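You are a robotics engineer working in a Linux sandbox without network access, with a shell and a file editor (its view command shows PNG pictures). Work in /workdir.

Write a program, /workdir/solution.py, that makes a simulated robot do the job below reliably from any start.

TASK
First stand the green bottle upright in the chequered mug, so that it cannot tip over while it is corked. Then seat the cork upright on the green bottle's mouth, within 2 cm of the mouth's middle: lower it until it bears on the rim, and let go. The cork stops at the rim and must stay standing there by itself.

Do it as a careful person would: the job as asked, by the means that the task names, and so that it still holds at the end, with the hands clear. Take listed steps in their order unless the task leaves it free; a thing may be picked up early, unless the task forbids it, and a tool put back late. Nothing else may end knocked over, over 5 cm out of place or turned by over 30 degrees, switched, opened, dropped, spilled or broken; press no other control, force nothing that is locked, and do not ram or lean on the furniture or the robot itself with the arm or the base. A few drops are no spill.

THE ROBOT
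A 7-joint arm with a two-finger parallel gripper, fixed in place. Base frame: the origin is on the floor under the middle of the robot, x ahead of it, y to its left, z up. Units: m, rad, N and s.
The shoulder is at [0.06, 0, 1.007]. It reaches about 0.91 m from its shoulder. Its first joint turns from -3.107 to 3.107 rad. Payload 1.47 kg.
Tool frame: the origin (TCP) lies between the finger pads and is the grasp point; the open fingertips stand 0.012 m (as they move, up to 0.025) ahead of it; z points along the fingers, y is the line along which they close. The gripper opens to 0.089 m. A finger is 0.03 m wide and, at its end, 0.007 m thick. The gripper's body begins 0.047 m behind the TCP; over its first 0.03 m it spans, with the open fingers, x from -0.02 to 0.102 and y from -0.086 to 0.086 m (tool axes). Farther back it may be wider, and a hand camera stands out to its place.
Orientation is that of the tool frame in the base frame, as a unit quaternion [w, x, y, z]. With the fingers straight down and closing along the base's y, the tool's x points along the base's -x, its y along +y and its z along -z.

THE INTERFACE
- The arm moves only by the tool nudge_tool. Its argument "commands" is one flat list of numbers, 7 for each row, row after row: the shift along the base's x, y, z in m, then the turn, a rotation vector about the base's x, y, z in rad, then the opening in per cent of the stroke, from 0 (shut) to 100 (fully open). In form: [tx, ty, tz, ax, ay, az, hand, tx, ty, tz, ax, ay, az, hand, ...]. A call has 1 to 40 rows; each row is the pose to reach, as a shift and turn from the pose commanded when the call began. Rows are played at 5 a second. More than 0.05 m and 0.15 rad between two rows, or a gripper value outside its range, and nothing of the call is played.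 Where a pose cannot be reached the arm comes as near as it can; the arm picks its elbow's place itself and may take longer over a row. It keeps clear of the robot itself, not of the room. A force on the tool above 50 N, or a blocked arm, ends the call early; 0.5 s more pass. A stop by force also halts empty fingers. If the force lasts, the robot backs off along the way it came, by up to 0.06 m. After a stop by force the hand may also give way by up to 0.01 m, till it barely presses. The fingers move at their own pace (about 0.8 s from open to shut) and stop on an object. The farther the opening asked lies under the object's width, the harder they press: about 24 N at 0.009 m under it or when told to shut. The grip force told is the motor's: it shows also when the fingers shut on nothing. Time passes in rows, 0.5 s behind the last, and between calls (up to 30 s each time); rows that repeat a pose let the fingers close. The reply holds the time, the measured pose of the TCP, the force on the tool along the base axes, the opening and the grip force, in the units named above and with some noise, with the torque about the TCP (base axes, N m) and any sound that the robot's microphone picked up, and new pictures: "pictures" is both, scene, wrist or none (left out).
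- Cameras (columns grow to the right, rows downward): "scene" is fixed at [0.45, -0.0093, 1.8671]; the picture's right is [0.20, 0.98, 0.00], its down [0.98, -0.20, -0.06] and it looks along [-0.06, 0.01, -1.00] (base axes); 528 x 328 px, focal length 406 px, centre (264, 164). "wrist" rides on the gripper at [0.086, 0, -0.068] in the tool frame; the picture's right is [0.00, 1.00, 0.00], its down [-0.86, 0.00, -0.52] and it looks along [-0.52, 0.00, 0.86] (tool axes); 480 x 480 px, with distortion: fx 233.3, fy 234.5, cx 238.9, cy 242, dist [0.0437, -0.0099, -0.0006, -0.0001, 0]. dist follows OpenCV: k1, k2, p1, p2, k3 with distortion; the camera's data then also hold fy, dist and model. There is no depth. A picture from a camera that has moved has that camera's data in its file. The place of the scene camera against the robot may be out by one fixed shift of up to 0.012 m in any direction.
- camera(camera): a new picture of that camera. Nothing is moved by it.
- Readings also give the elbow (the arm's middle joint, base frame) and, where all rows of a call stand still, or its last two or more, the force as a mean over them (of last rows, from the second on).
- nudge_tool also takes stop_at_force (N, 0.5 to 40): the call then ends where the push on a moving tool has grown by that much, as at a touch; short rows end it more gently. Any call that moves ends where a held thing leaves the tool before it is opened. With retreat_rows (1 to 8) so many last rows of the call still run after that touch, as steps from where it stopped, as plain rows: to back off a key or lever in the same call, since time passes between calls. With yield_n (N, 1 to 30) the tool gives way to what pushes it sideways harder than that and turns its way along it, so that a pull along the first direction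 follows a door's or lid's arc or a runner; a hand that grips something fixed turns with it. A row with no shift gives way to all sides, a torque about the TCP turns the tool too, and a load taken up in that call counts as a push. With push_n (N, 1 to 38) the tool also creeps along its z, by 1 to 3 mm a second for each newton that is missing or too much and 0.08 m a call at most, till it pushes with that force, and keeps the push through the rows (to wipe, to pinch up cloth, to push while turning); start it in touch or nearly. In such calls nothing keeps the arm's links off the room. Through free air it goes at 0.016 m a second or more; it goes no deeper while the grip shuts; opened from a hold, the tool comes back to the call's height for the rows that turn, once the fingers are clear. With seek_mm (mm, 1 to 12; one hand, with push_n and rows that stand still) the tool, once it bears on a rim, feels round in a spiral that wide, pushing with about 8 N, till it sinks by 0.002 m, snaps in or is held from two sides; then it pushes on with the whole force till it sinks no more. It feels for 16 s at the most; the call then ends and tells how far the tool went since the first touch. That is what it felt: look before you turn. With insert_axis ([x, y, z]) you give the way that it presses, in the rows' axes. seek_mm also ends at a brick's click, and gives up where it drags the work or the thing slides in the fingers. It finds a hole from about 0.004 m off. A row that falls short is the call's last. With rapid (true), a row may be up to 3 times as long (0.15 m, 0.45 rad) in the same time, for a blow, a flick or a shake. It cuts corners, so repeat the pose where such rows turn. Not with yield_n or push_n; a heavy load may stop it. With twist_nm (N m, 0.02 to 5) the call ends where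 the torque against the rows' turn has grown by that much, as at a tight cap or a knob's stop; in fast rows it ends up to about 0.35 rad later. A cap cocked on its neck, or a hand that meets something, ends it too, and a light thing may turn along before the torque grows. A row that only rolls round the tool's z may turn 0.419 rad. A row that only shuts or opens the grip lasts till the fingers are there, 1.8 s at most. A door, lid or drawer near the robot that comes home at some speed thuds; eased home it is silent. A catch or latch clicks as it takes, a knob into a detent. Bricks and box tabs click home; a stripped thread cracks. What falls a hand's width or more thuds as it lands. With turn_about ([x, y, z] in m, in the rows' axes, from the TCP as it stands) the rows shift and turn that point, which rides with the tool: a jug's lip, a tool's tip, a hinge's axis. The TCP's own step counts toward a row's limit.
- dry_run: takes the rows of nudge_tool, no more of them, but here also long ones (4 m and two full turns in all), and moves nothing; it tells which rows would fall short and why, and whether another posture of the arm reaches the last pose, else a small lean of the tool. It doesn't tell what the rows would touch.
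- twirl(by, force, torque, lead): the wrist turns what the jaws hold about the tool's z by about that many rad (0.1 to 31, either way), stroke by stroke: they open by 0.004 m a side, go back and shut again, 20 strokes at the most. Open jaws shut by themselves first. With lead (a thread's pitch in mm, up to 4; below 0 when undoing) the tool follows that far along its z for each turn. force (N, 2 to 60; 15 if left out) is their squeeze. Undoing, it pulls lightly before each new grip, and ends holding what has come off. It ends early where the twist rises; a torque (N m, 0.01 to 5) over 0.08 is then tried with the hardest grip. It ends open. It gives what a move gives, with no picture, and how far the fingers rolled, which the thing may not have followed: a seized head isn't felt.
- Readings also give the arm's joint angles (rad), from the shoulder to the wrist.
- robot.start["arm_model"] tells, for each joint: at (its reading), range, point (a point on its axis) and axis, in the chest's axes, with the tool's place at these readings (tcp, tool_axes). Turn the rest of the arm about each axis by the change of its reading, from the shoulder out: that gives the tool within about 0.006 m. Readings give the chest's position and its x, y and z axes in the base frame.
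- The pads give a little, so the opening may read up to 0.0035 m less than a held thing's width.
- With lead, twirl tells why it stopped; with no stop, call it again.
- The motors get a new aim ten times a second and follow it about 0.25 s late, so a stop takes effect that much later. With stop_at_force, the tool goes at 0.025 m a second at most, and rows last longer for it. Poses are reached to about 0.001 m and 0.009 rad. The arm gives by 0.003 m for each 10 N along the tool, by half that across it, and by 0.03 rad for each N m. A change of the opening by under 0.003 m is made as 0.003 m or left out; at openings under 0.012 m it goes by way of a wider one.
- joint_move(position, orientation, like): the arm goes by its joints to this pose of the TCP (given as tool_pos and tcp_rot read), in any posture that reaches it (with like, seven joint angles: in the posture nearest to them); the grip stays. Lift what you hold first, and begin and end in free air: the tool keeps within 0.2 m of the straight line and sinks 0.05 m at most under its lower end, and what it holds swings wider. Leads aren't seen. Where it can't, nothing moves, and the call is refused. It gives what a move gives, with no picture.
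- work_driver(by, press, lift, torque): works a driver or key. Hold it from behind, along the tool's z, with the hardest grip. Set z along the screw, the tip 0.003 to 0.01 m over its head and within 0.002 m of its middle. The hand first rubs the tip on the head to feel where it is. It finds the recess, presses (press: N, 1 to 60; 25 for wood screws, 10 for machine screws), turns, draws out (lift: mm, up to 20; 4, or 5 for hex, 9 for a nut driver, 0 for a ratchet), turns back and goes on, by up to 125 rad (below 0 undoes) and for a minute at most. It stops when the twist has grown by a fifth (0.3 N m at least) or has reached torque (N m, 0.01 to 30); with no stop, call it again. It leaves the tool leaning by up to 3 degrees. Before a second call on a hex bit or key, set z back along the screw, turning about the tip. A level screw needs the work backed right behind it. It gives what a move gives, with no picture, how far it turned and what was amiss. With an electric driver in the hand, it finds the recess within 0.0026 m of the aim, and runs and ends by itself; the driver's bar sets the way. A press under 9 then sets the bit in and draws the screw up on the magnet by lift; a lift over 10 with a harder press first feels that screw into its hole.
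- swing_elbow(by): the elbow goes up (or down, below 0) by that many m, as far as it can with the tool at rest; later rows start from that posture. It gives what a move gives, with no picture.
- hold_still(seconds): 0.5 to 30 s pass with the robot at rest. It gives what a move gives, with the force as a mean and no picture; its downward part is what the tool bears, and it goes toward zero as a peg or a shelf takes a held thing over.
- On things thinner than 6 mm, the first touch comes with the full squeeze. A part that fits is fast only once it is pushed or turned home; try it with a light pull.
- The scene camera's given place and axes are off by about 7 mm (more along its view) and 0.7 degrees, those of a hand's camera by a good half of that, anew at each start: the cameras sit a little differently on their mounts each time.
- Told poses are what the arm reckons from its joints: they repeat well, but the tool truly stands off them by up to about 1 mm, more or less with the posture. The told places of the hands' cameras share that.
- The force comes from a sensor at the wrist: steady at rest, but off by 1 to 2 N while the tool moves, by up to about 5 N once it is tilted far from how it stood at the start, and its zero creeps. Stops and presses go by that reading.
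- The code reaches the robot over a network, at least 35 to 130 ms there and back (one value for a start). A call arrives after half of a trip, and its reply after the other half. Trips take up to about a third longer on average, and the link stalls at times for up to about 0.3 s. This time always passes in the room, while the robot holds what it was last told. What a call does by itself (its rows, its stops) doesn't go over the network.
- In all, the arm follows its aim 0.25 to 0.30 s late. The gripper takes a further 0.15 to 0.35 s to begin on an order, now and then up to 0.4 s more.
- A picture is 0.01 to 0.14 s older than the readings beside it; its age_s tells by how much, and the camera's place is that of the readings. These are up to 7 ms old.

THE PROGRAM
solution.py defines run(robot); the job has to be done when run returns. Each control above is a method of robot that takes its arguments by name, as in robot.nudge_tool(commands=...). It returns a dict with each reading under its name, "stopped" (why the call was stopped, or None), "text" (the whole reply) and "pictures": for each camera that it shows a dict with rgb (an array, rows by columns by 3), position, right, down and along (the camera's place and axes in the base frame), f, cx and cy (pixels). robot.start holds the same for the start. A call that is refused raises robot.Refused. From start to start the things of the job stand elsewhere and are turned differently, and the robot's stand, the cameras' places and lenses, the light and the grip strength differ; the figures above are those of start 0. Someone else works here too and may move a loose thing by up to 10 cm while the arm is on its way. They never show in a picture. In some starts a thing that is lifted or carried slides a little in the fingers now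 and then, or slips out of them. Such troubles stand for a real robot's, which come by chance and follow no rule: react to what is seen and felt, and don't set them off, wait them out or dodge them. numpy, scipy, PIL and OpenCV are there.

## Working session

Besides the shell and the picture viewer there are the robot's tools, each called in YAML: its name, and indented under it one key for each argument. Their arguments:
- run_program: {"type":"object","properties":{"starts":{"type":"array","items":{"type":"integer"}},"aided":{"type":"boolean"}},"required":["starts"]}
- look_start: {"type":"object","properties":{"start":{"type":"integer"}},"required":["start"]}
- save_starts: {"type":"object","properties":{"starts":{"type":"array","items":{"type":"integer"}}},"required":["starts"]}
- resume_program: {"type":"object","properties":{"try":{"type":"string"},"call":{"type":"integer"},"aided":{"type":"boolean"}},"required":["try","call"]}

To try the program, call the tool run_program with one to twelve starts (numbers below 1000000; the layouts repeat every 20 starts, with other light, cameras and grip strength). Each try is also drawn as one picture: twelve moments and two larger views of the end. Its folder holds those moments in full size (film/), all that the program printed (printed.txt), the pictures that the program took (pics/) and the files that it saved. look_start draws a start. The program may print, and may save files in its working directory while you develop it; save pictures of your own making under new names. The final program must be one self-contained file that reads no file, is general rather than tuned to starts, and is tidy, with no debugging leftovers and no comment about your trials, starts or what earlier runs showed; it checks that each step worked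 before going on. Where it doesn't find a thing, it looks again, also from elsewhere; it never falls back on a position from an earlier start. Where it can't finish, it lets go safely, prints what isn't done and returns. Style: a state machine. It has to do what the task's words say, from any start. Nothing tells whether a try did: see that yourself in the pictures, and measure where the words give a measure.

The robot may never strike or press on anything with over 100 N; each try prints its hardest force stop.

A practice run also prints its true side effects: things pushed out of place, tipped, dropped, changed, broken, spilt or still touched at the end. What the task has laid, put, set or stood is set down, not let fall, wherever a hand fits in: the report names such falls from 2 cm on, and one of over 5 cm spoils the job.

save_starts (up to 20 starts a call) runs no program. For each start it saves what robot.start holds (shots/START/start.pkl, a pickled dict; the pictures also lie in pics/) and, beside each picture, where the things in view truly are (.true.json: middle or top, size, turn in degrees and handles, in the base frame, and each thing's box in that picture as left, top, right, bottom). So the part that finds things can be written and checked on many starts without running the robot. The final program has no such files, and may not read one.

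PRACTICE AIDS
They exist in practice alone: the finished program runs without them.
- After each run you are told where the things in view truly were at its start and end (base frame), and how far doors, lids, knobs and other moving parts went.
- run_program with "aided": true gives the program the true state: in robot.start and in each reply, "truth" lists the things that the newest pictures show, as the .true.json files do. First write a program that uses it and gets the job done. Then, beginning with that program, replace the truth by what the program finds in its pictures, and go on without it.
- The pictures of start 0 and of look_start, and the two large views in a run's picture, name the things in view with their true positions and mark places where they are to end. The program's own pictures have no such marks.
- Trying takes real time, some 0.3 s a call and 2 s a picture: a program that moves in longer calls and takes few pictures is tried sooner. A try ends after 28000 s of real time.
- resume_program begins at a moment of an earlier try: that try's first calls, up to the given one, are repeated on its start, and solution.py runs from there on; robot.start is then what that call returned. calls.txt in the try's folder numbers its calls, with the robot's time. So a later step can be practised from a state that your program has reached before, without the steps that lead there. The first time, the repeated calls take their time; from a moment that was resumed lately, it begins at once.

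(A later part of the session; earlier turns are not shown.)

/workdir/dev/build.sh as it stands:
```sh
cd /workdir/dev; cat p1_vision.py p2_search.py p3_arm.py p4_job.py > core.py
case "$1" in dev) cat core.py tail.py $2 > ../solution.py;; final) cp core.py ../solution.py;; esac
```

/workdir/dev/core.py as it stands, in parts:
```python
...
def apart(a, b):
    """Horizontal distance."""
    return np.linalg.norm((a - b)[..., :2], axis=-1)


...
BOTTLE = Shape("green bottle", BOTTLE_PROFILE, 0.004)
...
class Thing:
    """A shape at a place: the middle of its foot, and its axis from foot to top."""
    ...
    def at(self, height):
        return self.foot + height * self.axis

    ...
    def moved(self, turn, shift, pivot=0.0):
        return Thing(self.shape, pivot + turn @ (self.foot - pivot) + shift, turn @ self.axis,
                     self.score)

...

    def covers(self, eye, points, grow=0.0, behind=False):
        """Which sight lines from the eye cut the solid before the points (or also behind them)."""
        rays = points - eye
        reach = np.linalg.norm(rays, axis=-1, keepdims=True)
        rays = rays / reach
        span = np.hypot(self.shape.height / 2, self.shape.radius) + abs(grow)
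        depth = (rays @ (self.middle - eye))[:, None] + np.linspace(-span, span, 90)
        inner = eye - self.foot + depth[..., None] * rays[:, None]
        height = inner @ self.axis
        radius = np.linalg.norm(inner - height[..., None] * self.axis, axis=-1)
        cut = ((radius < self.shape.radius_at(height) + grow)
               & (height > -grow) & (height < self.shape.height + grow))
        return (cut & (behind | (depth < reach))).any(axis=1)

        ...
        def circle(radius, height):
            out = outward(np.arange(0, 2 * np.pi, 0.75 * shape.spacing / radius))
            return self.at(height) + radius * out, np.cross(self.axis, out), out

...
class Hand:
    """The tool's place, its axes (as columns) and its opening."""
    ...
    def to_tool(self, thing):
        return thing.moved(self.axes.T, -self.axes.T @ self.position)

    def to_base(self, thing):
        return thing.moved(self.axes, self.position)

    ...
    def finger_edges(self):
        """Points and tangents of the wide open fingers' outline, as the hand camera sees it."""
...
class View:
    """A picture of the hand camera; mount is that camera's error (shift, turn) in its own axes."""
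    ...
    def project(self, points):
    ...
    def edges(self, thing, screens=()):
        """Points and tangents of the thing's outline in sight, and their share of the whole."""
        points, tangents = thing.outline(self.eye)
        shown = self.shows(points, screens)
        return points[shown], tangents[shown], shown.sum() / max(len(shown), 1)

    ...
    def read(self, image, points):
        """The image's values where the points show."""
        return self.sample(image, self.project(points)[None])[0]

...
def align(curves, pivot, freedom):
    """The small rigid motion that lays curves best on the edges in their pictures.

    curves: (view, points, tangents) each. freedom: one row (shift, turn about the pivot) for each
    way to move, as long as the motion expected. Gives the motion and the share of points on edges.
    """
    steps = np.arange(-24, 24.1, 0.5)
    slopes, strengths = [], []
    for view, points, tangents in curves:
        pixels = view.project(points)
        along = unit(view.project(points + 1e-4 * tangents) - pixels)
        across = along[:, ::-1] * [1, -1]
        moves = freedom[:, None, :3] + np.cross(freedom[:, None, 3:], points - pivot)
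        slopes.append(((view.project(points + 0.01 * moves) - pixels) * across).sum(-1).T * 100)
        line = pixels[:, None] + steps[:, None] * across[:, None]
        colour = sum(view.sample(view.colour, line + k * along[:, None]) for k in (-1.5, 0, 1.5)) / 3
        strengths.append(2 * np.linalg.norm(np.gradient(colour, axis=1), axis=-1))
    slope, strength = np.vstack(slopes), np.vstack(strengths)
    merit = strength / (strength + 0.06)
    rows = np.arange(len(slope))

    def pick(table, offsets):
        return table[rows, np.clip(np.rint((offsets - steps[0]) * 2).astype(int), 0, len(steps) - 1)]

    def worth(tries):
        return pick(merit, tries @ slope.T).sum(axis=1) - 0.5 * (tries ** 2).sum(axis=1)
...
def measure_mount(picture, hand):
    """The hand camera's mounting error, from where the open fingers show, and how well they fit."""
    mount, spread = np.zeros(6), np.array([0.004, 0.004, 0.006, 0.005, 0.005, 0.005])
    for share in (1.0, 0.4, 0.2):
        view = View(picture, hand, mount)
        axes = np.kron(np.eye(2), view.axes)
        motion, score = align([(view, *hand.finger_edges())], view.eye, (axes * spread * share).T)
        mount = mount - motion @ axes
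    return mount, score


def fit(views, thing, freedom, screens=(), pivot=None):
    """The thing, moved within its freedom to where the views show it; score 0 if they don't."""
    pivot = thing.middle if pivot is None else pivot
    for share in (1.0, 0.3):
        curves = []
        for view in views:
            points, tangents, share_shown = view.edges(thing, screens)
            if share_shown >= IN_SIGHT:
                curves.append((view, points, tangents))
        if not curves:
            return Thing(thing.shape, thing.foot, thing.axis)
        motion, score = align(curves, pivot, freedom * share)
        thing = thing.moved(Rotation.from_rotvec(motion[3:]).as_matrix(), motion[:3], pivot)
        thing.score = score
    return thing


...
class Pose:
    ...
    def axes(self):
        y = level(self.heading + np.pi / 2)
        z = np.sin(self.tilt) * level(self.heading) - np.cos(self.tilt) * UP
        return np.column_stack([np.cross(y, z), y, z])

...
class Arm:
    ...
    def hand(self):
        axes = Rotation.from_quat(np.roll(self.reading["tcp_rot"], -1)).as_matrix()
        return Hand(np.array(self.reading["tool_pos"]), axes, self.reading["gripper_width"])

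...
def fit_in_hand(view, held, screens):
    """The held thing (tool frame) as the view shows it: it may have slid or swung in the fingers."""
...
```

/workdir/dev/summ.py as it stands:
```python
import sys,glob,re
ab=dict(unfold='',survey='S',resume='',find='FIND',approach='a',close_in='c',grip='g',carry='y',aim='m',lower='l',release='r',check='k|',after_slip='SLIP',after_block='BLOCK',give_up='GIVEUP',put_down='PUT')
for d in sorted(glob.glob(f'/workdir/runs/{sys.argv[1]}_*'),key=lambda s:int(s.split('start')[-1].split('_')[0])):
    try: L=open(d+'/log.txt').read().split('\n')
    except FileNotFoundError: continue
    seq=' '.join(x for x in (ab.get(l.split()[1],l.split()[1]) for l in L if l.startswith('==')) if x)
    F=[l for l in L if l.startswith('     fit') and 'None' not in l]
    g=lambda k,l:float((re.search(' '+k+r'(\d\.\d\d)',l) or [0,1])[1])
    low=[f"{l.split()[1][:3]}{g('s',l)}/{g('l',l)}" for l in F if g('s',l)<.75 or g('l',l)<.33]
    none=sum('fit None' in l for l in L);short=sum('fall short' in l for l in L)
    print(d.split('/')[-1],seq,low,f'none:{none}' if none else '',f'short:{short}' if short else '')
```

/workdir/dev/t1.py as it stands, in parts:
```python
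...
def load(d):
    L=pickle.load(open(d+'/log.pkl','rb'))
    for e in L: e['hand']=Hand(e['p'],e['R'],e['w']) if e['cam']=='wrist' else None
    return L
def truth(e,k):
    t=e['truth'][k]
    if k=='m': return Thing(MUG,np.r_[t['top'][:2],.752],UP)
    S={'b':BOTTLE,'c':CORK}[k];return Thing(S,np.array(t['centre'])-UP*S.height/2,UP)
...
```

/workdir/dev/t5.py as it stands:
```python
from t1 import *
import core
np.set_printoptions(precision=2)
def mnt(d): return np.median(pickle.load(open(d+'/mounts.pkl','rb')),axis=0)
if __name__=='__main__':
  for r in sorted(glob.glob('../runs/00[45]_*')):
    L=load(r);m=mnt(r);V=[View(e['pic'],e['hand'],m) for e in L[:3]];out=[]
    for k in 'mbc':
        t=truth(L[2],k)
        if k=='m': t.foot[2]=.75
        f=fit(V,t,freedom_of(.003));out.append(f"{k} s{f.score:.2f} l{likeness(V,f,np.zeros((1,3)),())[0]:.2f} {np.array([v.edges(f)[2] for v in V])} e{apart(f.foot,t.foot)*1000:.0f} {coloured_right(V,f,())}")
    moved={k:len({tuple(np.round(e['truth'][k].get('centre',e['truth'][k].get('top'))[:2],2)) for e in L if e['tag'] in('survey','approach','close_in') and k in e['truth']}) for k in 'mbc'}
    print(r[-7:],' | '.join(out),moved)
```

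```bash
cd /workdir; python3 dev/summ.py 008 | cut -c1-400; for s in 55; do echo "#### $s"; awk '/DROP/{f=1} f' runs/008_start$s/log.txt | grep -v "every row is in reach" | sed -e 's/ m\[.*//' | cut -c1-190 | head -120; done
```

```text
008_start40 S a c g DROP SLIP FIND a c g y m l r k| a c g y m l r k| []  
008_start43 S a c g DROP SLIP FIND a c g y m l r k| a a c g y SLIP FIND a c g y m l r k| []  
008_start45 S a c g DROP SLIP FIND a c g y m m l r k| a c g y m l r k| []  
008_start47 S a c g DROP SLIP FIND a c g y m l r k| a c g y m l r k| []  
008_start55 S a c g DROP SLIP FIND a c g y m l y m l y m l y m l y m l y m l y m l y m l y m l y m l y m l y m l y m l y m l y m l y m l y m l y m m l y m l y m l y m l y m l y m l y m l y m l y m l y m l y m l GIVEUP []  
008_start58 S a c g DROP BLOCK y m l r k| a c g y m l r k| []  
#### 55
== DROP bottle
  #16 nudge_tool t34.6 [0.5173, -0.2092, 1.025] w0.0281 F[0.0, 0.1, -3.1] q[-0.2  0.4 -0.4  1.3  0.3  1.8  0.4]  
  #17 nudge_tool t38.4 [0.6002, -0.1657, 1.0155] w0.0281 F[-0.3, -0.1, -2.8] q[-0.1  0.8 -0.2  0.8 -0.   1.9 -0.5]  
  #18 nudge_tool t40.0 [0.5409, -0.1749, 0.9658] w0.0281 F[0.7, 0.0, -2.5] q[-0.1  0.2 -0.2  1.8 -0.   1.2 -0.5]  
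  #19 nudge_tool t42.2 [0.5413, -0.1748, 0.9654] w0.0884 F[0.0, 0.1, 0.1] q[-0.1  0.2 -0.2  1.8  0.   1.2 -0.5]  
  #20 nudge_tool t43.7 [0.5413, -0.1746, 1.0457] w0.0884 F[0.4, 0.2, -0.2] q[-0.1  0.2 -0.2  1.6 -0.   1.4 -0.5]  
  #21 hold_still t47.3 [0.5413, -0.1745, 1.0455] w0.0884 F[0.2, 0.3, -0.2] q[-0.1  0.2 -0.2  1.6 -0.   1.4 -0.5]  
== after_slip green bottle
  #22 nudge_tool t48.9 [0.5016, -0.162, 1.1502] w0.0884 F[0.2, 0.2, 0.1] q[-0.1  0.1 -0.2  1.4 -0.   1.7 -0.5]  
  #23 joint_move t53.2 [0.4799, -0.01, 1.1501] w0.0884 F[-0.2, 0.1, 0.2] q[-0.  -0.2  0.   1.7  0.   1.6  2.7]  
  #24 nudge_tool t54.8 [0.5661, -0.0124, 1.0996] w0.0884 F[-0.3, 0.1, 0.0] q[-0.   0.1  0.   1.5 -0.   1.5  2.7]  
  #25 nudge_tool t56.0 [0.5658, -0.0125, 1.0997] w0.0884 F[0.0, 0.3, -0.1] q[-0.   0.1  0.   1.5 -0.   1.5  2.7]  
== resume green bottle
== find green bottle
  #27 nudge_tool t57.0 [0.5669, -0.0129, 1.1006] w0.0884 F[-0.1, 0.4, -0.1] q[-0.   0.1  0.   1.5  0.   1.5  2.7]  
  #28 shot 6 b[0.585, -0.167, 0.862]0
  #30 nudge_tool t59.4 [0.4142, -0.1196, 1.099] w0.0884 F[0.4, 0.1, -0.1] q[-0.2 -0.4 -0.1  2.  -0.   1.5  2.7]  
  #31 shot 7 b[0.585, -0.167, 0.862]0
  #33 nudge_tool t61.7 [0.4704, -0.2964, 1.1006] w0.0884 F[0.1, 0.0, 0.4] q[-0.3  0.1 -0.3  1.5  0.   1.5  2.6]  
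  #34 shot 8 b[0.585, -0.167, 0.862]0
     search green bottle 0.25 True 3 2 20.3s
     fit bottle [ 0.5846 -0.1694  0.75  ] ax[0. 0. 1.] s0.94 l0.75 d [   3.7 -225.6   -8. ]
== resume green bottle
== approach green bottle
  #36 nudge_tool t84.8 [0.5602, -0.1736, 1.0124] w0.0884 F[0.1, 0.2, 0.1] q[-0.2 -0.1 -0.2  2.1  0.3  0.8  2.4]  
  #37 shot 9 b[0.585, -0.167, 0.862]0
     fit bottle [ 0.5857 -0.1676  0.75  ] ax[0. 0. 1.] s0.91 l0.67 d [1.  1.7 0. ]
== close_in green bottle
  #38 nudge_tool t90.8 [0.5858, -0.1676, 0.95] w0.0884 F[0.6, 0.0, -0.1] q[-0.2  0.1 -0.2  2.1  0.4  0.7  2.3]  
  #39 shot 10 b[0.585, -0.167, 0.862]0
     fit bottle [ 0.586  -0.1677  0.75  ] ax[0. 0. 1.] s0.85 l0.62 d [ 0.3 -0.1  0. ]
== grip green bottle
  #40 nudge_tool t96.6 [0.5848, -0.1678, 0.9497] w0.0281 F[0.1, 0.3, 0.3] q[-0.2  0.1 -0.2  2.1  0.4  0.6  2.3]  
  #41 nudge_tool t98.0 [0.5853, -0.1675, 0.9804] w0.0281 F[0.1, -0.2, -2.7] q[-0.2  0.  -0.2  2.1  0.3  0.7  2.4]  
  #42 shot 11 b[0.585, -0.168, 0.893]0
     fit bottle [ 0.5993 -0.1669  0.7806] ax[-0.071 -0.004  0.997] s0.83 d [13.3  1.2 -0.1]
== carry green bottle
  #44 nudge_tool t100.9 [0.5985, -0.0393, 1.0914] w0.0281 F[0.1, 0.3, -2.7] q[-0.1  0.  -0.1  1.7  0.2  1.2  2.3]  
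  #45 shot 12 b[0.593, -0.042, 1.004]4
     fit bottle [ 0.5987 -0.0396  0.8909] ax[-0.019 -0.008  1.   ] s0.88 d [ 0.3  0.3 -0.1]
     fit ed mug [0.5799 0.0592 0.75  ] ax[0. 0. 1.] s0.89 l0.60 d [-1.1  3.   0. ]
== aim green bottle
  #46 nudge_tool t103.6 [0.5821, 0.0621, 1.0658] w0.0281 F[0.4, 0.0, -3.0] q[ 0.  -0.1  0.   1.9  0.2  1.   2.5]  
  #47 shot 13 b[0.576, 0.057, 0.979]5
     fit bottle [0.5804 0.059  0.8658] ax[-0.024 -0.005  1.   ] s0.82 d [-0.5  0.2  0.4]
     fit ed mug [0.5791 0.058  0.75  ] ax[0. 0. 1.] s0.98 l0.72 d [-0.8 -1.2  0. ]
== lower green bottle
  #48 nudge_tool t105.5 [0.5819, 0.0624, 1.0495] w0.0281 F[0.5, 0.0, -1.5] q[ 0.  -0.   0.   1.9  0.2  1.   2.5] stopped in row 6: the force on the tool changed by as much as was aske 
  #49 shot 14 b[0.575, 0.058, 0.963]6
     fit bottle [0.5776 0.0591 0.8497] ax[-0.018 -0.01   1.   ] s0.81 d [-0.8 -0.4  0.2]
     fit ed mug [0.5783 0.0573 0.75  ] ax[0. 0. 1.] s0.97 l0.69 d [-0.8 -0.7  0. ]
  #50 nudge_tool t107.1 [0.582, 0.0618, 1.0901] w0.0281 F[0.5, -0.2, -2.7] q[ 0.  -0.   0.   1.8  0.2  1.1  2.5]  
== resume green bottle
== carry green bottle
  #52 nudge_tool t108.8 [0.5024, 0.1152, 1.0904] w0.0281 F[0.1, 0.0, -3.0] q[ 0.1 -0.3  0.1  2.1  0.2  1.1  2.7]  
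  #53 shot 15 b[0.494, 0.109, 1.004]7
     fit bottle [0.4948 0.1097 0.8911] ax[-0.005 -0.001  1.   ] s0.81 d [-0.5 -0.   0.3]
     fit ed mug [0.5804 0.0565 0.75  ] ax[0. 0. 1.] s0.88 l0.65 d [ 2.1 -0.8  0. ]
== aim green bottle
  #54 nudge_tool t111.4 [0.5883, 0.062, 1.0657] w0.0281 F[0.3, 0.2, -3.0] q[ 0.  -0.   0.1  1.9  0.2  1.1  2.6]  
  #55 shot 16 b[0.58, 0.057, 0.979]7
     fit bottle [0.5814 0.0563 0.8663] ax[-0.009 -0.     1.   ] s0.81 d [ 0.7  0.1 -0.1]
     fit ed mug [0.579  0.0579 0.75  ] ax[0. 0. 1.] s0.99 l0.73 d [-1.3  1.4  0. ]
== lower green bottle
  #56 nudge_tool t113.3 [0.5882, 0.0627, 1.0483] w0.0281 F[0.5, 0.6, -1.6] q[ 0.  -0.   0.1  1.9  0.2  1.   2.5] stopped in row 6: the force on the tool changed by as much as was aske 
  #57 shot 17 b[0.58, 0.057, 0.962]7
     fit bottle [0.5817 0.0577 0.8489] ax[-0.013 -0.006  1.   ] s0.83 d [-0.   0.5  0. ]
     fit ed mug [0.5784 0.0573 0.75  ] ax[0. 0. 1.] s0.97 l0.71 d [-0.7 -0.6  0. ]
  #58 nudge_tool t114.9 [0.5883, 0.0618, 1.0907] w0.0281 F[0.1, 0.3, -2.6] q[ 0.  -0.   0.   1.8  0.2  1.2  2.6]  
== resume green bottle
== carry green bottle
  #60 nudge_tool t116.6 [0.6045, -0.0334, 1.0899] w0.0281 F[-0.2, 0.0, -2.9] q[-0.1  0.1 -0.   1.7  0.2  1.2  2.4]  
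  #61 shot 18 b[0.595, -0.04, 1.003]8
     fit bottle [ 0.5951 -0.0415  0.8906] ax[0.012 0.017 1.   ] s0.85 d [-0.5 -1.1 -0.1]
     fit ed mug [0.5798 0.0594 0.75  ] ax[0. 0. 1.] s0.95 l0.66 d [1.4 2.1 0. ]
== aim green bottle
  #62 nudge_tool t119.0 [0.5863, 0.0655, 1.0664] w0.0281 F[0.0, 0.6, -2.8] q[ 0.  -0.   0.1  1.9  0.2  1.1  2.5]  
  #63 shot 19 b[0.578, 0.059, 0.98]7
     fit bottle [0.5793 0.059  0.8666] ax[-0.004  0.005  1.   ] s0.80 d [-0.4  0.1 -0.2]
     fit ed mug [0.579  0.0579 0.75  ] ax[0. 0. 1.] s0.97 l0.71 d [-0.8 -1.5  0. ]
== lower green bottle
  #64 nudge_tool t121.0 [0.5872, 0.0651, 1.0481] w0.0281 F[1.0, 0.3, -1.8] q[ 0.  -0.   0.1  1.9  0.2  1.   2.5] stopped in row 6: the force on the tool changed by as much as was aske 
  #65 shot 20 b[0.578, 0.06, 0.961]7
     fit bottle [0.5789 0.0607 0.8484] ax[-0.001 -0.008  1.   ] s0.80 d [-0.1 -0.1  0.1]
     fit ed mug [0.5781 0.0574 0.75  ] ax[0. 0. 1.] s0.97 l0.71 d [-0.9 -0.5  0. ]
  #66 nudge_tool t122.5 [0.5857, 0.0649, 1.0912] w0.0281 F[0.0, 0.3, -2.7] q[ 0.  -0.   0.1  1.8  0.2  1.1  2.5]  
== resume green bottle
== carry green bottle
  #68 nudge_tool t124.2 [0.5028, 0.1155, 1.0903] w0.0281 F[0.0, 0.7, -2.9] q[ 0.1 -0.3  0.1  2.1  0.2  1.1  2.7]  
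  #69 shot 21 b[0.493, 0.109, 1.003]8
     fit bottle [0.4931 0.1088 0.8902] ax[0.006 0.007 1.   ] s0.82 d [-1.3  0.4 -0.5]
     fit ed mug [0.5797 0.0566 0.75  ] ax[0. 0. 1.] s0.89 l0.60 d [ 1.6 -0.8  0. ]
== aim green bottle
  #70 nudge_tool t126.8 [0.5878, 0.0617, 1.0662] w0.0281 F[-0.4, 0.2, -2.8] q[ 0.  -0.   0.1  1.9  0.2  1.1  2.5]  
  #71 shot 22 b[0.579, 0.056, 0.98]7
     fit bottle [0.5797 0.0564 0.8666] ax[-0.002 -0.005  1.   ] s0.82 d [ 1.  -0.7  0.6]
     fit ed mug [0.5789 0.0576 0.75  ] ax[0. 0. 1.] s0.98 l0.72 d [-0.8  1.1  0. ]
== lower green bottle
  #72 nudge_tool t128.7 [0.5884, 0.0621, 1.0486] w0.0281 F[0.1, 0.8, -1.8] q[ 0.  -0.   0.1  1.9  0.2  1.   2.5] stopped in row 6: the force on the tool changed by as much as was aske 
  #73 shot 23 b[0.578, 0.055, 0.962]9
     fit bottle [0.5786 0.0548 0.8491] ax[0.002 0.005 1.   ] s0.82 d [-1.6 -0.8  0.1]
     fit ed mug [0.5785 0.0573 0.75  ] ax[0. 0. 1.] s0.98 l0.68 d [-0.5 -0.3  0. ]
  #74 nudge_tool t130.3 [0.5874, 0.0617, 1.0911] w0.0281 F[0.1, 0.6, -3.0] q[ 0.  -0.   0.1  1.8  0.2  1.1  2.6]  
== resume green bottle
== carry green bottle
  #76 nudge_tool t132.0 [0.6049, -0.0323, 1.0902] w0.0281 F[0.2, 0.2, -2.7] q[-0.1  0.  -0.   1.7  0.2  1.2  2.3]  
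  #77 shot 24 b[0.596, -0.039, 1.004]8
     fit bottle [ 0.5968 -0.0395  0.8908] ax[0.004 0.009 1.   ] s0.86 d [-0.5 -1.3  0.2]
     fit ed mug [0.5801 0.0591 0.75  ] ax[0. 0. 1.] s0.97 l0.67 d [1.6 1.8 0. ]
== aim green bottle
  #78 nudge_tool t134.4 [0.5869, 0.0646, 1.0655] w0.0281 F[0.1, 0.5, -2.6] q[ 0.  -0.   0.1  1.9  0.2  1.   2.5]  
  #79 shot 25 b[0.578, 0.059, 0.979]7
     fit bottle [0.5793 0.0598 0.8661] ax[-0.003 -0.004  1.   ] s0.82 d [-0.3  0.7  0.1]
     fit ed mug [0.5791 0.0579 0.75  ] ax[0. 0. 1.] s0.98 l0.72 d [-1.  -1.3  0. ]
== lower green bottle
  #80 nudge_tool t136.3 [0.5877, 0.0649, 1.0477] w0.0281 F[0.2, 0.4, -2.4] q[ 0.  -0.   0.1  1.9  0.2  1.   2.5] stopped in row 6: the force on the tool changed by as much as was aske 
  #81 shot 26 b[0.579, 0.059, 0.961]8
     fit bottle [0.5808 0.0587 0.8485] ax[-0.009  0.002  1.   ] s0.84 d [0.5 0.2 0.2]
     fit ed mug [0.5786 0.0575 0.75  ] ax[0. 0. 1.] s0.96 l0.69 d [-0.5 -0.3  0. ]
  #82 nudge_tool t138.0 [0.5868, 0.0636, 1.0907] w0.0281 F[0.1, 0.5, -2.4] q[ 0.  -0.   0.   1.8  0.2  1.1  2.5]  
```

View /workdir/runs/008_start55/film.png

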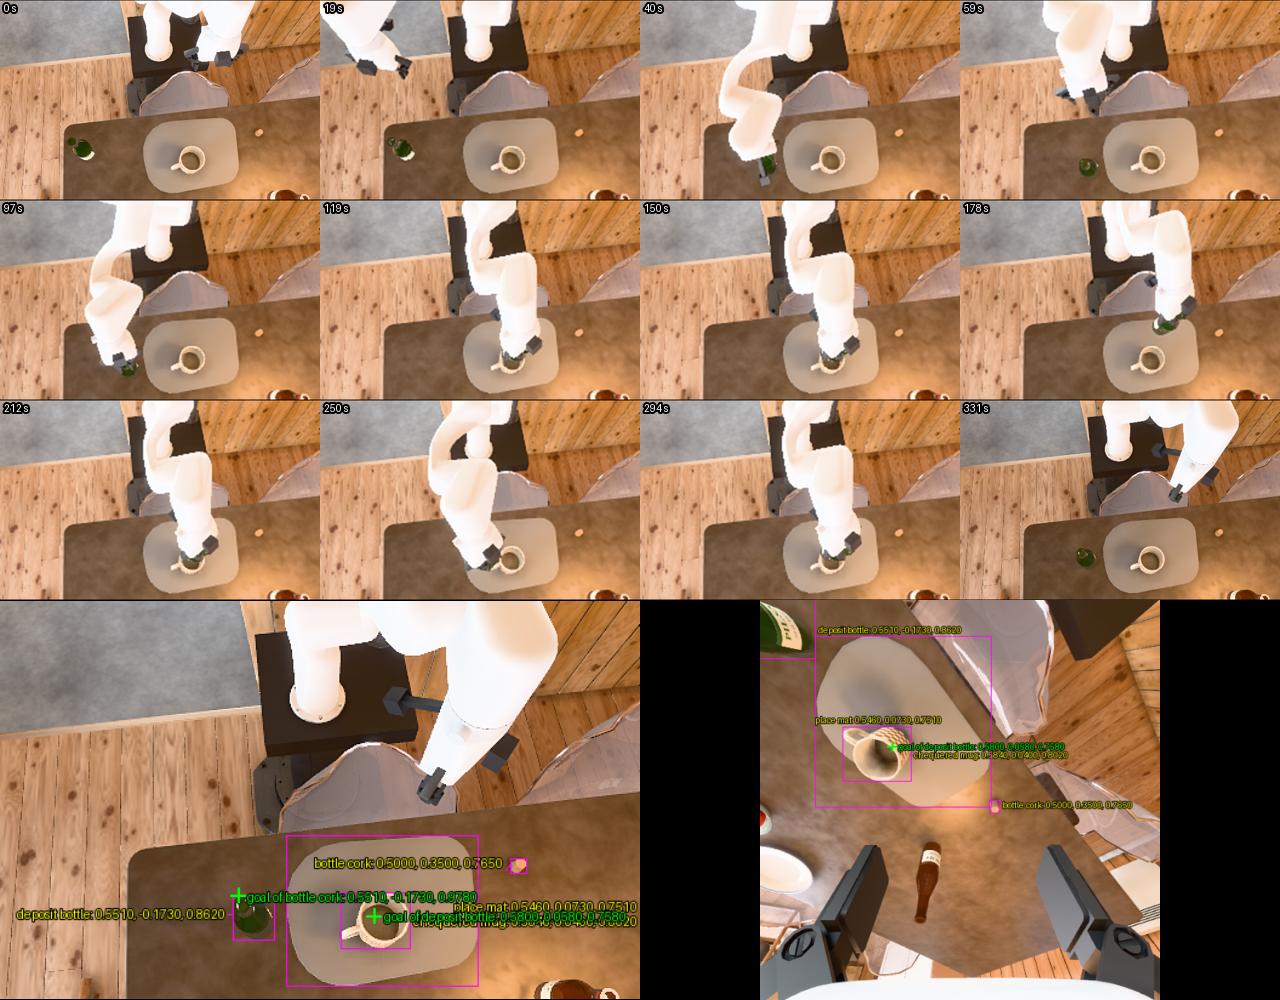

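```bash
cd /workdir/dev; cat > ov.py <<'EOF'
from t5 import *
def draw(e,m,things,scale=2,crop=(120,40,360,440)):
    v=View(e['pic'],e['hand'],m);im=cv2.resize(e['pic']['rgb'][:,:,::-1],None,fx=scale,fy=scale,interpolation=cv2.INTER_CUBIC)
    im=(255*(im/255.)**.7).astype(np.uint8)
    for t,c in things:
        for p in v.project(v.edges(t)[0]): cv2.circle(im,tuple(int(round((x+.5)*scale-.5)) for x in p),1,c,-1)
    x0,y0,x1,y1=[k*scale for k in crop];return im[y0:y1,x0:x1]
if __name__=='__main__':
    r='../runs/008_start55';L=load(r);m=mnt(r)
    e=L[11];t=truth(e,'b');w=Thing(BOTTLE,np.array([.5993,-.1669,.7806]),np.array([-.071,-.004,.997]))
    cv2.imwrite('z.png',np.hstack([draw(e,m,[],3,(160,40,320,360)),draw(e,m,[(t,(0,0,255))],3,(160,40,320,360)),draw(e,m,[(w,(255,255,0))],3,(160,40,320,360))]))
EOF
python3 ov.py; sed -n 1,45p ../runs/008_start55/log.txt | cut -c1-150 | grep -A3 "== grip"
```

```text
== grip green bottle
  #13 nudge_tool t27.4 [0.4993, -0.3264, 0.9497] w0.0281 F[0.0, -0.1, 0.0] q[-0.1  0.1 -0.6  2.1  0.4  0.7  2.3]  
  #14 nudge_tool t28.7 [0.5001, -0.3258, 0.9801] w0.0281 F[-0.1, -0.4, -3.0] q[-0.1  0.  -0.6  2.1  0.3  0.7  2.4]  
  #15 shot 5 b[0.5, -0.326, 0.893]0 m[0.58, 0.06, 0.758] c[0.5, 0.35, 0.765]0
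```

View /workdir/dev/z.png

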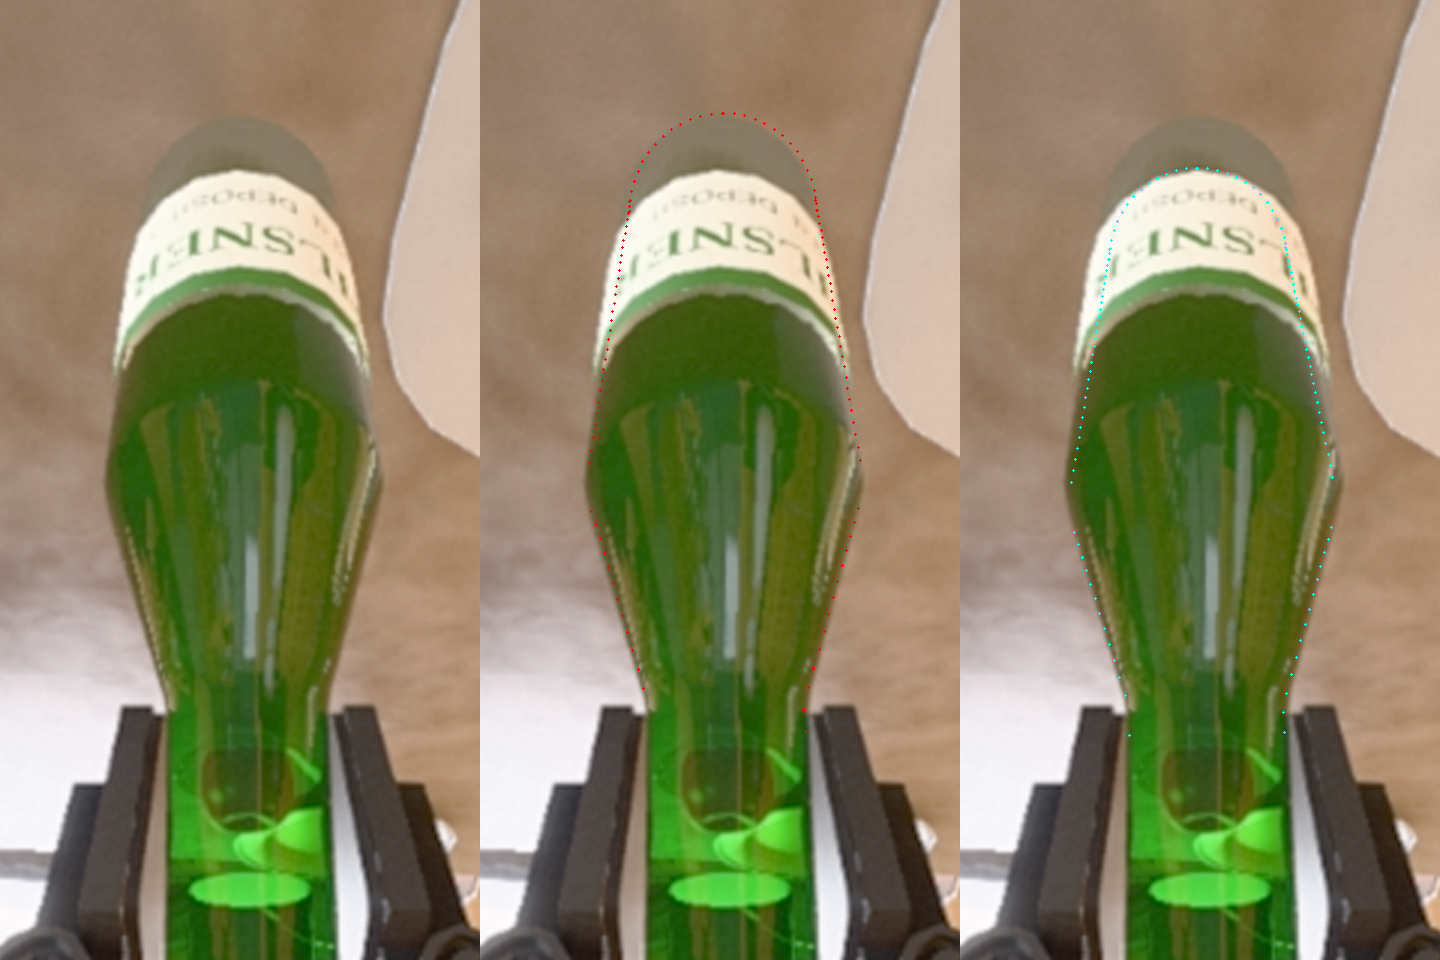

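```bash
cd /workdir/dev; cp core.py core_old.py; python3 - <<'EOF'
def rep(a,b):
    global s
    assert s.count(a)==1,a
    s=s.replace(a,b)
s=open('p1_vision.py').read()
rep('''    curves: (view, points, tangents) each. freedom: one row (shift, turn about the pivot) for each
    way to move, as long as the motion expected. Gives the motion and the share of points on edges.
''','''    curves: (view, points, tangents, shades) each; a point's shade is the way to the darker side of
    its edge, or zero if either may be. freedom: one row (shift, turn about the pivot) for each
    way to move, as long as the motion expected. Gives the motion and the share of points on edges.
''')
rep("    for view, points, tangents in curves:","    for view, points, tangents, shades in curves:")
rep('''        strengths.append(2 * np.linalg.norm(np.gradient(colour, axis=1), axis=-1))
''','''        rise = 2 * np.gradient(colour, axis=1)
        darker = ((view.project(points + 1e-4 * shades) - pixels) * across).sum(-1, keepdims=True)
        strengths.append(np.linalg.norm(rise, axis=-1) * (rise[..., 0] * darker <= 0))
''')
rep('''        motion, score = align([(view, *hand.finger_edges())], view.eye, (axes * spread * share).T)
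''','''        curve = (view, *hand.finger_edges(), 0.0)
        motion, score = align([curve], view.eye, (axes * spread * share).T)
''')
rep('''                curves.append((view, points, tangents))
''','''                curves.append((view, points, tangents, thing.shades(points)))
''')
rep('''    def covers(self, eye, points, grow=0.0, behind=False):
''','''    def shades(self, points):
        """The way to the darker side at points of the outline: the bottle's foot, unlike the label
        just above it, is darker than its background."""
        at_foot = (points - self.foot) @ self.axis < 0.001
        return (self.at(0.02) - points) * (at_foot[:, None] & (self.shape is BOTTLE))

    def covers(self, eye, points, grow=0.0, behind=False):
''')
open('p1_vision.py','w').write(s)
EOF
sh build.sh; cat > t14.py <<'EOF'
import sys,importlib,pickle,glob,numpy as np
from scipy.spatial.transform import Rotation
np.set_printoptions(precision=1,suppress=True,linewidth=190)
for name in sys.argv[1:]:
    C=importlib.import_module(name);out=[];rng=np.random.default_rng(0)
    for r in sorted(glob.glob('../runs/00[4-8]_*')):
        L=pickle.load(open(r+'/log.pkl','rb'));m=np.median(pickle.load(open(r+'/mounts.pkl','rb')),axis=0)
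        for i,e in enumerate(L[:14]):
            if not(.025<e['w']<.03 and e['tag'] in('grip','carry','aim','lower') and 'b' in e['truth']): continue
            h=C.Hand(e['p'],e['R'],e['w']);v=C.View(e['pic'],h,m);c=np.array(e['truth']['b']['centre'])
            if e['truth']['b']['tilt']>1: continue
            t=C.Thing(C.BOTTLE,c-C.UP*.1125,C.UP);mu=C.Thing(C.MUG,np.r_[e['truth']['m']['top'][:2],.75],C.UP) if 'm' in e['truth'] else None
            for a in(0,.04,-.04,.08,-.08,.2,-.2):
                g=t.moved(Rotation.from_rotvec(a*h.axes[:,1]).as_matrix(),rng.normal(size=3)*[.001,.001,.002],h.position)
                f=h.to_base(C.fit_in_hand(v,h.to_tool(g),[mu] if mu else []))
                out.append((a,C.apart(f.foot,t.foot)*1000,f.score,r[-7:],i,e['tag']))
    for a in(0,.04,-.04,.08,-.08,.2,-.2):
        o=[x for x in out if x[0]==a];E=np.array([x[1] for x in o])
        print(name,a,len(o),'med',np.median(E).round(1),'>6:',(E>6).sum(),[(x[3],x[4],x[5],round(x[1]),round(x[2],2)) for x in sorted(o,key=lambda x:-x[1])[:4]],'minscore',round(min(x[2] for x in o),2))
EOF
(python3 t14.py core_old > o1.txt &  python3 t14.py core > o2.txt; wait); cat o1.txt o2.txt
```

```text
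core_old 0 118 med 1.8 >6: 8 [('start27', 5, 'grip', 18, 0.8), ('start45', 11, 'grip', 16, 0.84), ('start25', 5, 'grip', 15, 0.86), ('start55', 11, 'grip', 15, 0.86)] minscore 0.77
core_old 0.04 118 med 1.7 >6: 4 [('start24', 7, 'aim', 15, 0.82), ('start32', 8, 'lower', 9, 0.94), ('start58', 8, 'lower', 7, 0.97), ('start43', 8, 'lower', 6, 1.0)] minscore 0.77
core_old -0.04 118 med 2.3 >6: 36 [('start47', 5, 'grip', 21, 0.87), ('start47', 5, 'grip', 20, 0.87), ('start27', 5, 'grip', 18, 0.8), ('start40', 5, 'grip', 17, 0.84)] minscore 0.76
core_old 0.08 118 med 2.4 >6: 19 [('start58', 8, 'lower', 16, 0.92), ('start43', 8, 'lower', 16, 0.88), ('start31', 9, 'lower', 16, 0.92), ('start24', 7, 'aim', 15, 0.83)] minscore 0.77
core_old -0.08 118 med 8.0 >6: 65 [('start47', 5, 'grip', 21, 0.87), ('start47', 5, 'grip', 20, 0.88), ('start47', 5, 'grip', 20, 0.87), ('start26', 5, 'grip', 19, 1.0)] minscore 0.77
core_old 0.2 118 med 2.3 >6: 26 [('_start2', 11, 'lower', 44, 0.87), ('_start1', 8, 'lower', 41, 0.78), ('start33', 7, 'aim', 38, 0.78), ('start27', 10, 'aim', 38, 0.76)] minscore 0.75
core_old -0.2 118 med 17.4 >6: 101 [('start43', 5, 'grip', 46, 0.78), ('start43', 5, 'grip', 42, 0.82), ('start28', 5, 'grip', 41, 0.76), ('start34', 9, 'grip', 41, 0.76)] minscore 0.75
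core 0 118 med 1.9 >6: 5 [('start27', 5, 'grip', 18, 0.8), ('start24', 7, 'aim', 15, 0.81), ('start32', 8, 'lower', 9, 0.77), ('start43', 8, 'lower', 8, 0.98)] minscore 0.77
core 0.04 118 med 1.9 >6: 5 [('start24', 7, 'aim', 15, 0.82), ('start27', 7, 'aim', 13, 0.9), ('start32', 8, 'lower', 9, 0.94), ('start58', 8, 'lower', 7, 0.97)] minscore 0.76
core -0.04 118 med 2.2 >6: 23 [('start47', 5, 'grip', 21, 0.87), ('start47', 5, 'grip', 20, 0.88), ('start27', 5, 'grip', 18, 0.79), ('start32', 8, 'lower', 12, 0.8)] minscore 0.78
core 0.08 118 med 2.7 >6: 27 [('start27', 9, 'aim', 17, 0.8), ('start27', 8, 'aim', 15, 0.76), ('start27', 10, 'aim', 15, 0.85), ('start29', 10, 'aim', 15, 0.83)] minscore 0.76
core -0.08 118 med 2.9 >6: 38 [('start47', 5, 'grip', 21, 0.87), ('start47', 11, 'grip', 20, 0.8), ('start47', 5, 'grip', 20, 0.88), ('start47', 5, 'grip', 20, 0.87)] minscore 0.77
core 0.2 118 med 2.1 >6: 20 [('_start2', 11, 'lower', 44, 0.87), ('start27', 8, 'aim', 41, 0.77), ('_start1', 8, 'lower', 41, 0.78), ('start27', 10, 'aim', 41, 0.79)] minscore 0.75
core -0.2 118 med 19.1 >6: 92 [('start43', 5, 'grip', 43, 0.77), ('start28', 5, 'grip', 41, 0.76), ('start34', 11, 'aim', 40, 0.76), ('start29', 10, 'aim', 38, 0.76)] minscore 0.75
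```

```bash
cd /workdir/dev; cat > t15.py <<'EOF'
from ov import *
ims=[]
for r,i,a in [('005_start27',5,0),('005_start24',7,0),('008_start47',5,-.04),('005_start27',7,.04),('005_start32',8,0),('005_start29',10,.08),('005_start34',11,0),('005_start27',9,.08)]:
    r='../runs/'+r;L=load(r);m=mnt(r);e=L[i];t=truth(e,'b');h=e['hand'];v=View(e['pic'],h,m)
    g=t.moved(Rotation.from_rotvec(a*h.axes[:,1]).as_matrix(),np.zeros(3),h.position)
    f=h.to_base(fit_in_hand(v,h.to_tool(g),[]));print(r,i,apart(f.foot,t.foot)*1000,f.score)
    y=int(v.project(t.foot)[1])-50;y=max(y,0)
    im=draw(e,m,[],3,(180,y,300,y+160));v0=v.project(v.edges(t)[0]);v1=v.project(v.edges(f)[0])
    for P,c in((v0[::2],(0,0,255)),(v1[::2],(255,255,0))):
        for p in P: cv2.circle(im,(int((p[0]+.5-180)*3),int((p[1]+.5-y)*3)),1,c,-1)
    ims.append(im)
cv2.imwrite('z.png',np.vstack([np.hstack(ims[:4]),np.hstack(ims[4:])]))
EOF
python3 t15.py
```

```text
../runs/005_start27 5 17.738438767358524 0.8125
../runs/005_start24 7 4.7118379691473224 0.8110236220472441
../runs/008_start47 5 20.152392118445178 0.873015873015873
../runs/005_start27 7 12.834275276610464 0.903448275862069
../runs/005_start32 8 3.539372245576646 0.864
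../runs/005_start29 10 15.189304151147905 0.8449612403100775
../runs/005_start34 11 0.99461637144288 0.8455882352941176
../runs/005_start27 9 16.520241537195826 0.8029197080291971
```

View /workdir/dev/z.png

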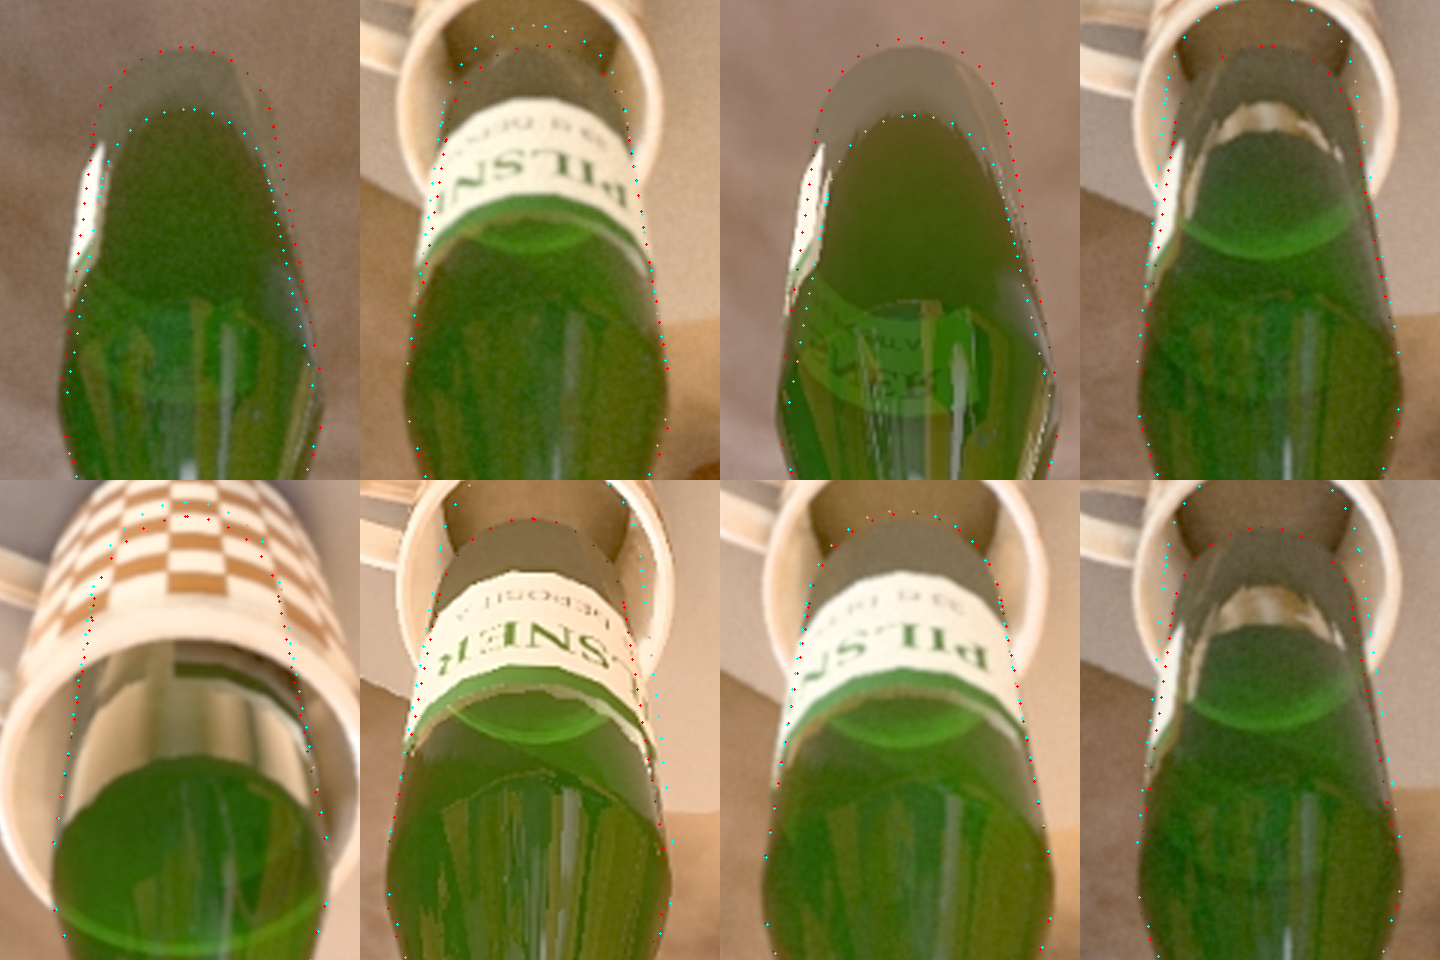

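```bash
cd /workdir/dev; cat > t16.py <<'EOF'
from t5 import *
np.set_printoptions(precision=0)
for r in sorted(glob.glob('../runs/00[3-8]_*')):
    L=load(r)
    for k,lo,hi in(('b',.025,.03),('c',.018,.024)):
        seq=[];last=None
        for i,e in enumerate(L):
            if e['cam']=='wrist' and lo<e['w']<hi and k in e['truth']:
                p=(np.array(e['truth'][k]['centre'])-e['p'])@e['R']*1000
                if e['tag'] in('grip','b_lift','c_lift'): last=p;seq.append(f"|{e['truth'][k]['tilt']}");continue
                if last is not None and (np.linalg.norm(p-last)>2.5 or (k=='b' and e['truth'][k]['tilt']>1)): seq.append(f"{e['tag']}{p-last}t{e['truth'][k]['tilt']}")
                last=p
        if any(x[0]!='|' for x in seq): print(r[8:],k,' '.join(seq[:7]))
EOF
python3 t16.py; for s in 27 ; do grep -v "every row" ../runs/005_start$s/log.txt | sed -e 's/ m\[.*//' | cut -c1-130 | sed -n '/== grip green/,/== release green/p'; done
```

```text
003_start0 b b_in[0. 0. 4.]t1
003_start10 c |0 c_over[1. 0. 2.]t1
004_start2 b |1 carry[-1. -0.  1.]t3 aim[ 0. -0. -0.]t3 aim[0. 1. 1.]t4 aim[-0. -0. -0.]t2
005_start23 b |0 carry[ 3. -1.  7.]t1
005_start27 b |1 carry[-1.  0. -0.]t5
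005_start28 b |0 carry[ 2. -1.  3.]t0
005_start28 c |0 carry[ 1. -0.  2.]t1
006_start40 b |0 carry[-1.  1.  0.]t5
006_start43 b |1 carry[ 0. -1.  0.]t2
007_start40 b |0 carry[-1.  1. -0.]t4
007_start52 b |1 aim[4. 0. 2.]t0 lower[3. 1. 3.]t0
007_start52 c |0 |96 |180 carry[-2.  1. -5.]t91 |90
008_start40 b |0 |0 carry[ 0. -0.  0.]t4
008_start45 b |0 |1 carry[-0. -0. -0.]t4 aim[-2. -0.  5.]t3
008_start47 b |0 |0 carry[1. 0. 0.]t3
008_start55 b |0 |0 carry[-0.  1.  0.]t4 aim[ 0. -1. -1.]t5 lower[-0.  0. -0.]t6 carry[ 1. -1. -0.]t7 aim[-1.  1.  1.]t7
== grip green bottle
  #14 nudge_tool t26.9 [0.5378, -0.2598, 0.9501] w0.028 F[-0.3, 0.3, -0.1] q[-0.3  0.1 -0.3  2.1  0.4  0.6  2.4]  
  #15 nudge_tool t28.3 [0.5376, -0.2599, 0.9798] w0.028 F[-0.3, -0.1, -2.9] q[-0.3  0.  -0.3  2.1  0.3  0.7  2.4]  
  #16 shot 5 b[0.538, -0.259, 0.892]1
     fit bottle [ 0.5556 -0.2589  0.7785] ax[-0.092 -0.004  0.996] s0.81 d [18.  -0.  -1.2]
== carry green bottle
  #17 nudge_tool t31.6 [0.5885, -0.0913, 1.0933] w0.028 F[-0.2, 0.0, -3.0] q[-0.1  0.  -0.1  1.7  0.2  1.2  2.3]  
  #18 shot 6 b[0.582, -0.094, 1.006]5
     fit bottle [ 0.5735 -0.0976  0.8938] ax[0.073 0.028 0.997] s0.87 d [-14.8  -6.1   2.6]
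     fit ed mug [0.5784 0.0091 0.75  ] ax[0. 0. 1.] s1.00 d [-0.9  2.6  0. ]
== aim green bottle
  #19 nudge_tool t34.0 [0.5791, 0.0073, 1.0653] w0.028 F[-0.2, -0.3, -3.0] q[-0.  -0.1 -0.   2.   0.2  1.   2.5]  
  #20 shot 7 b[0.578, 0.007, 0.978]1
     fit bottle [0.5752 0.0059 0.8646] ax[0.019 0.008 1.   ] s0.80 d [-1.7 -2.7 -0.5]
     fit ed mug [0.5788 0.0074 0.75  ] ax[0. 0. 1.] s0.90 d [ 0.5 -1.6  0. ]
== aim green bottle
  #21 nudge_tool t35.1 [0.5794, 0.006, 1.0669] w0.028 F[-0.2, -0.2, -3.1] q[-0.  -0.1 -0.   2.   0.3  0.9  2.5]  
  #22 shot 8 b[0.58, 0.007, 0.979]1
     fit bottle [0.5808 0.0077 0.8666] ax[-0.013 -0.012  1.   ] s0.88 d [1.2 1.2 0.4]
     fit ed mug [0.5786 0.0075 0.75  ] ax[0. 0. 1.] s0.91 d [-0.3  0.1  0. ]
== aim green bottle
  #23 nudge_tool t36.3 [0.5809, 0.0078, 1.0665] w0.028 F[-0.2, 0.1, -2.9] q[-0.  -0.1 -0.   2.   0.2  1.   2.5]  
  #24 shot 9 b[0.581, 0.008, 0.979]0
     fit bottle [0.5802 0.009  0.866 ] ax[-0.005 -0.01   1.   ] s0.90 d [ 0.3  0.1 -0.2]
     fit ed mug [0.5787 0.0076 0.75  ] ax[0. 0. 1.] s0.90 d [0.1 0.1 0. ]
== aim green bottle
  #25 nudge_tool t37.4 [0.5805, 0.0076, 1.0666] w0.028 F[-0.2, 0.0, -3.2] q[-0.  -0.1 -0.   2.   0.2  1.   2.5]  
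  #26 shot 10 b[0.58, 0.008, 0.979]1
     fit bottle [0.5783 0.0073 0.8663] ax[ 0.003 -0.003  1.   ] s0.90 d [0.2 0.2 0.2]
     fit ed mug [0.5787 0.0076 0.75  ] ax[0. 0. 1.] s0.86 d [0. 0. 0.]
== lower green bottle
  #27 nudge_tool t42.1 [0.5805, 0.0081, 0.9704] w0.028 F[-0.1, -0.2, -2.9] q[-0.  -0.  -0.   2.2  0.3  0.7  2.4]  
  #28 nudge_tool t44.5 [0.5805, 0.0077, 0.9583] w0.028 F[-0.1, -0.2, -2.7] q[-0.  -0.  -0.   2.2  0.3  0.7  2.4] stopped in row 9:
  #29 shot 11 b[0.58, 0.008, 0.871]1
     fit bottle [0.5826 0.0089 0.758 ] ax[-0.015 -0.008  1.   ] s1.00 d [4.2 1.8 0. ]
     fit ed mug [0.5801 0.0081 0.75  ] ax[0. 0. 1.] s0.81 d [1.3 0.5 0. ]
== release green bottle
```

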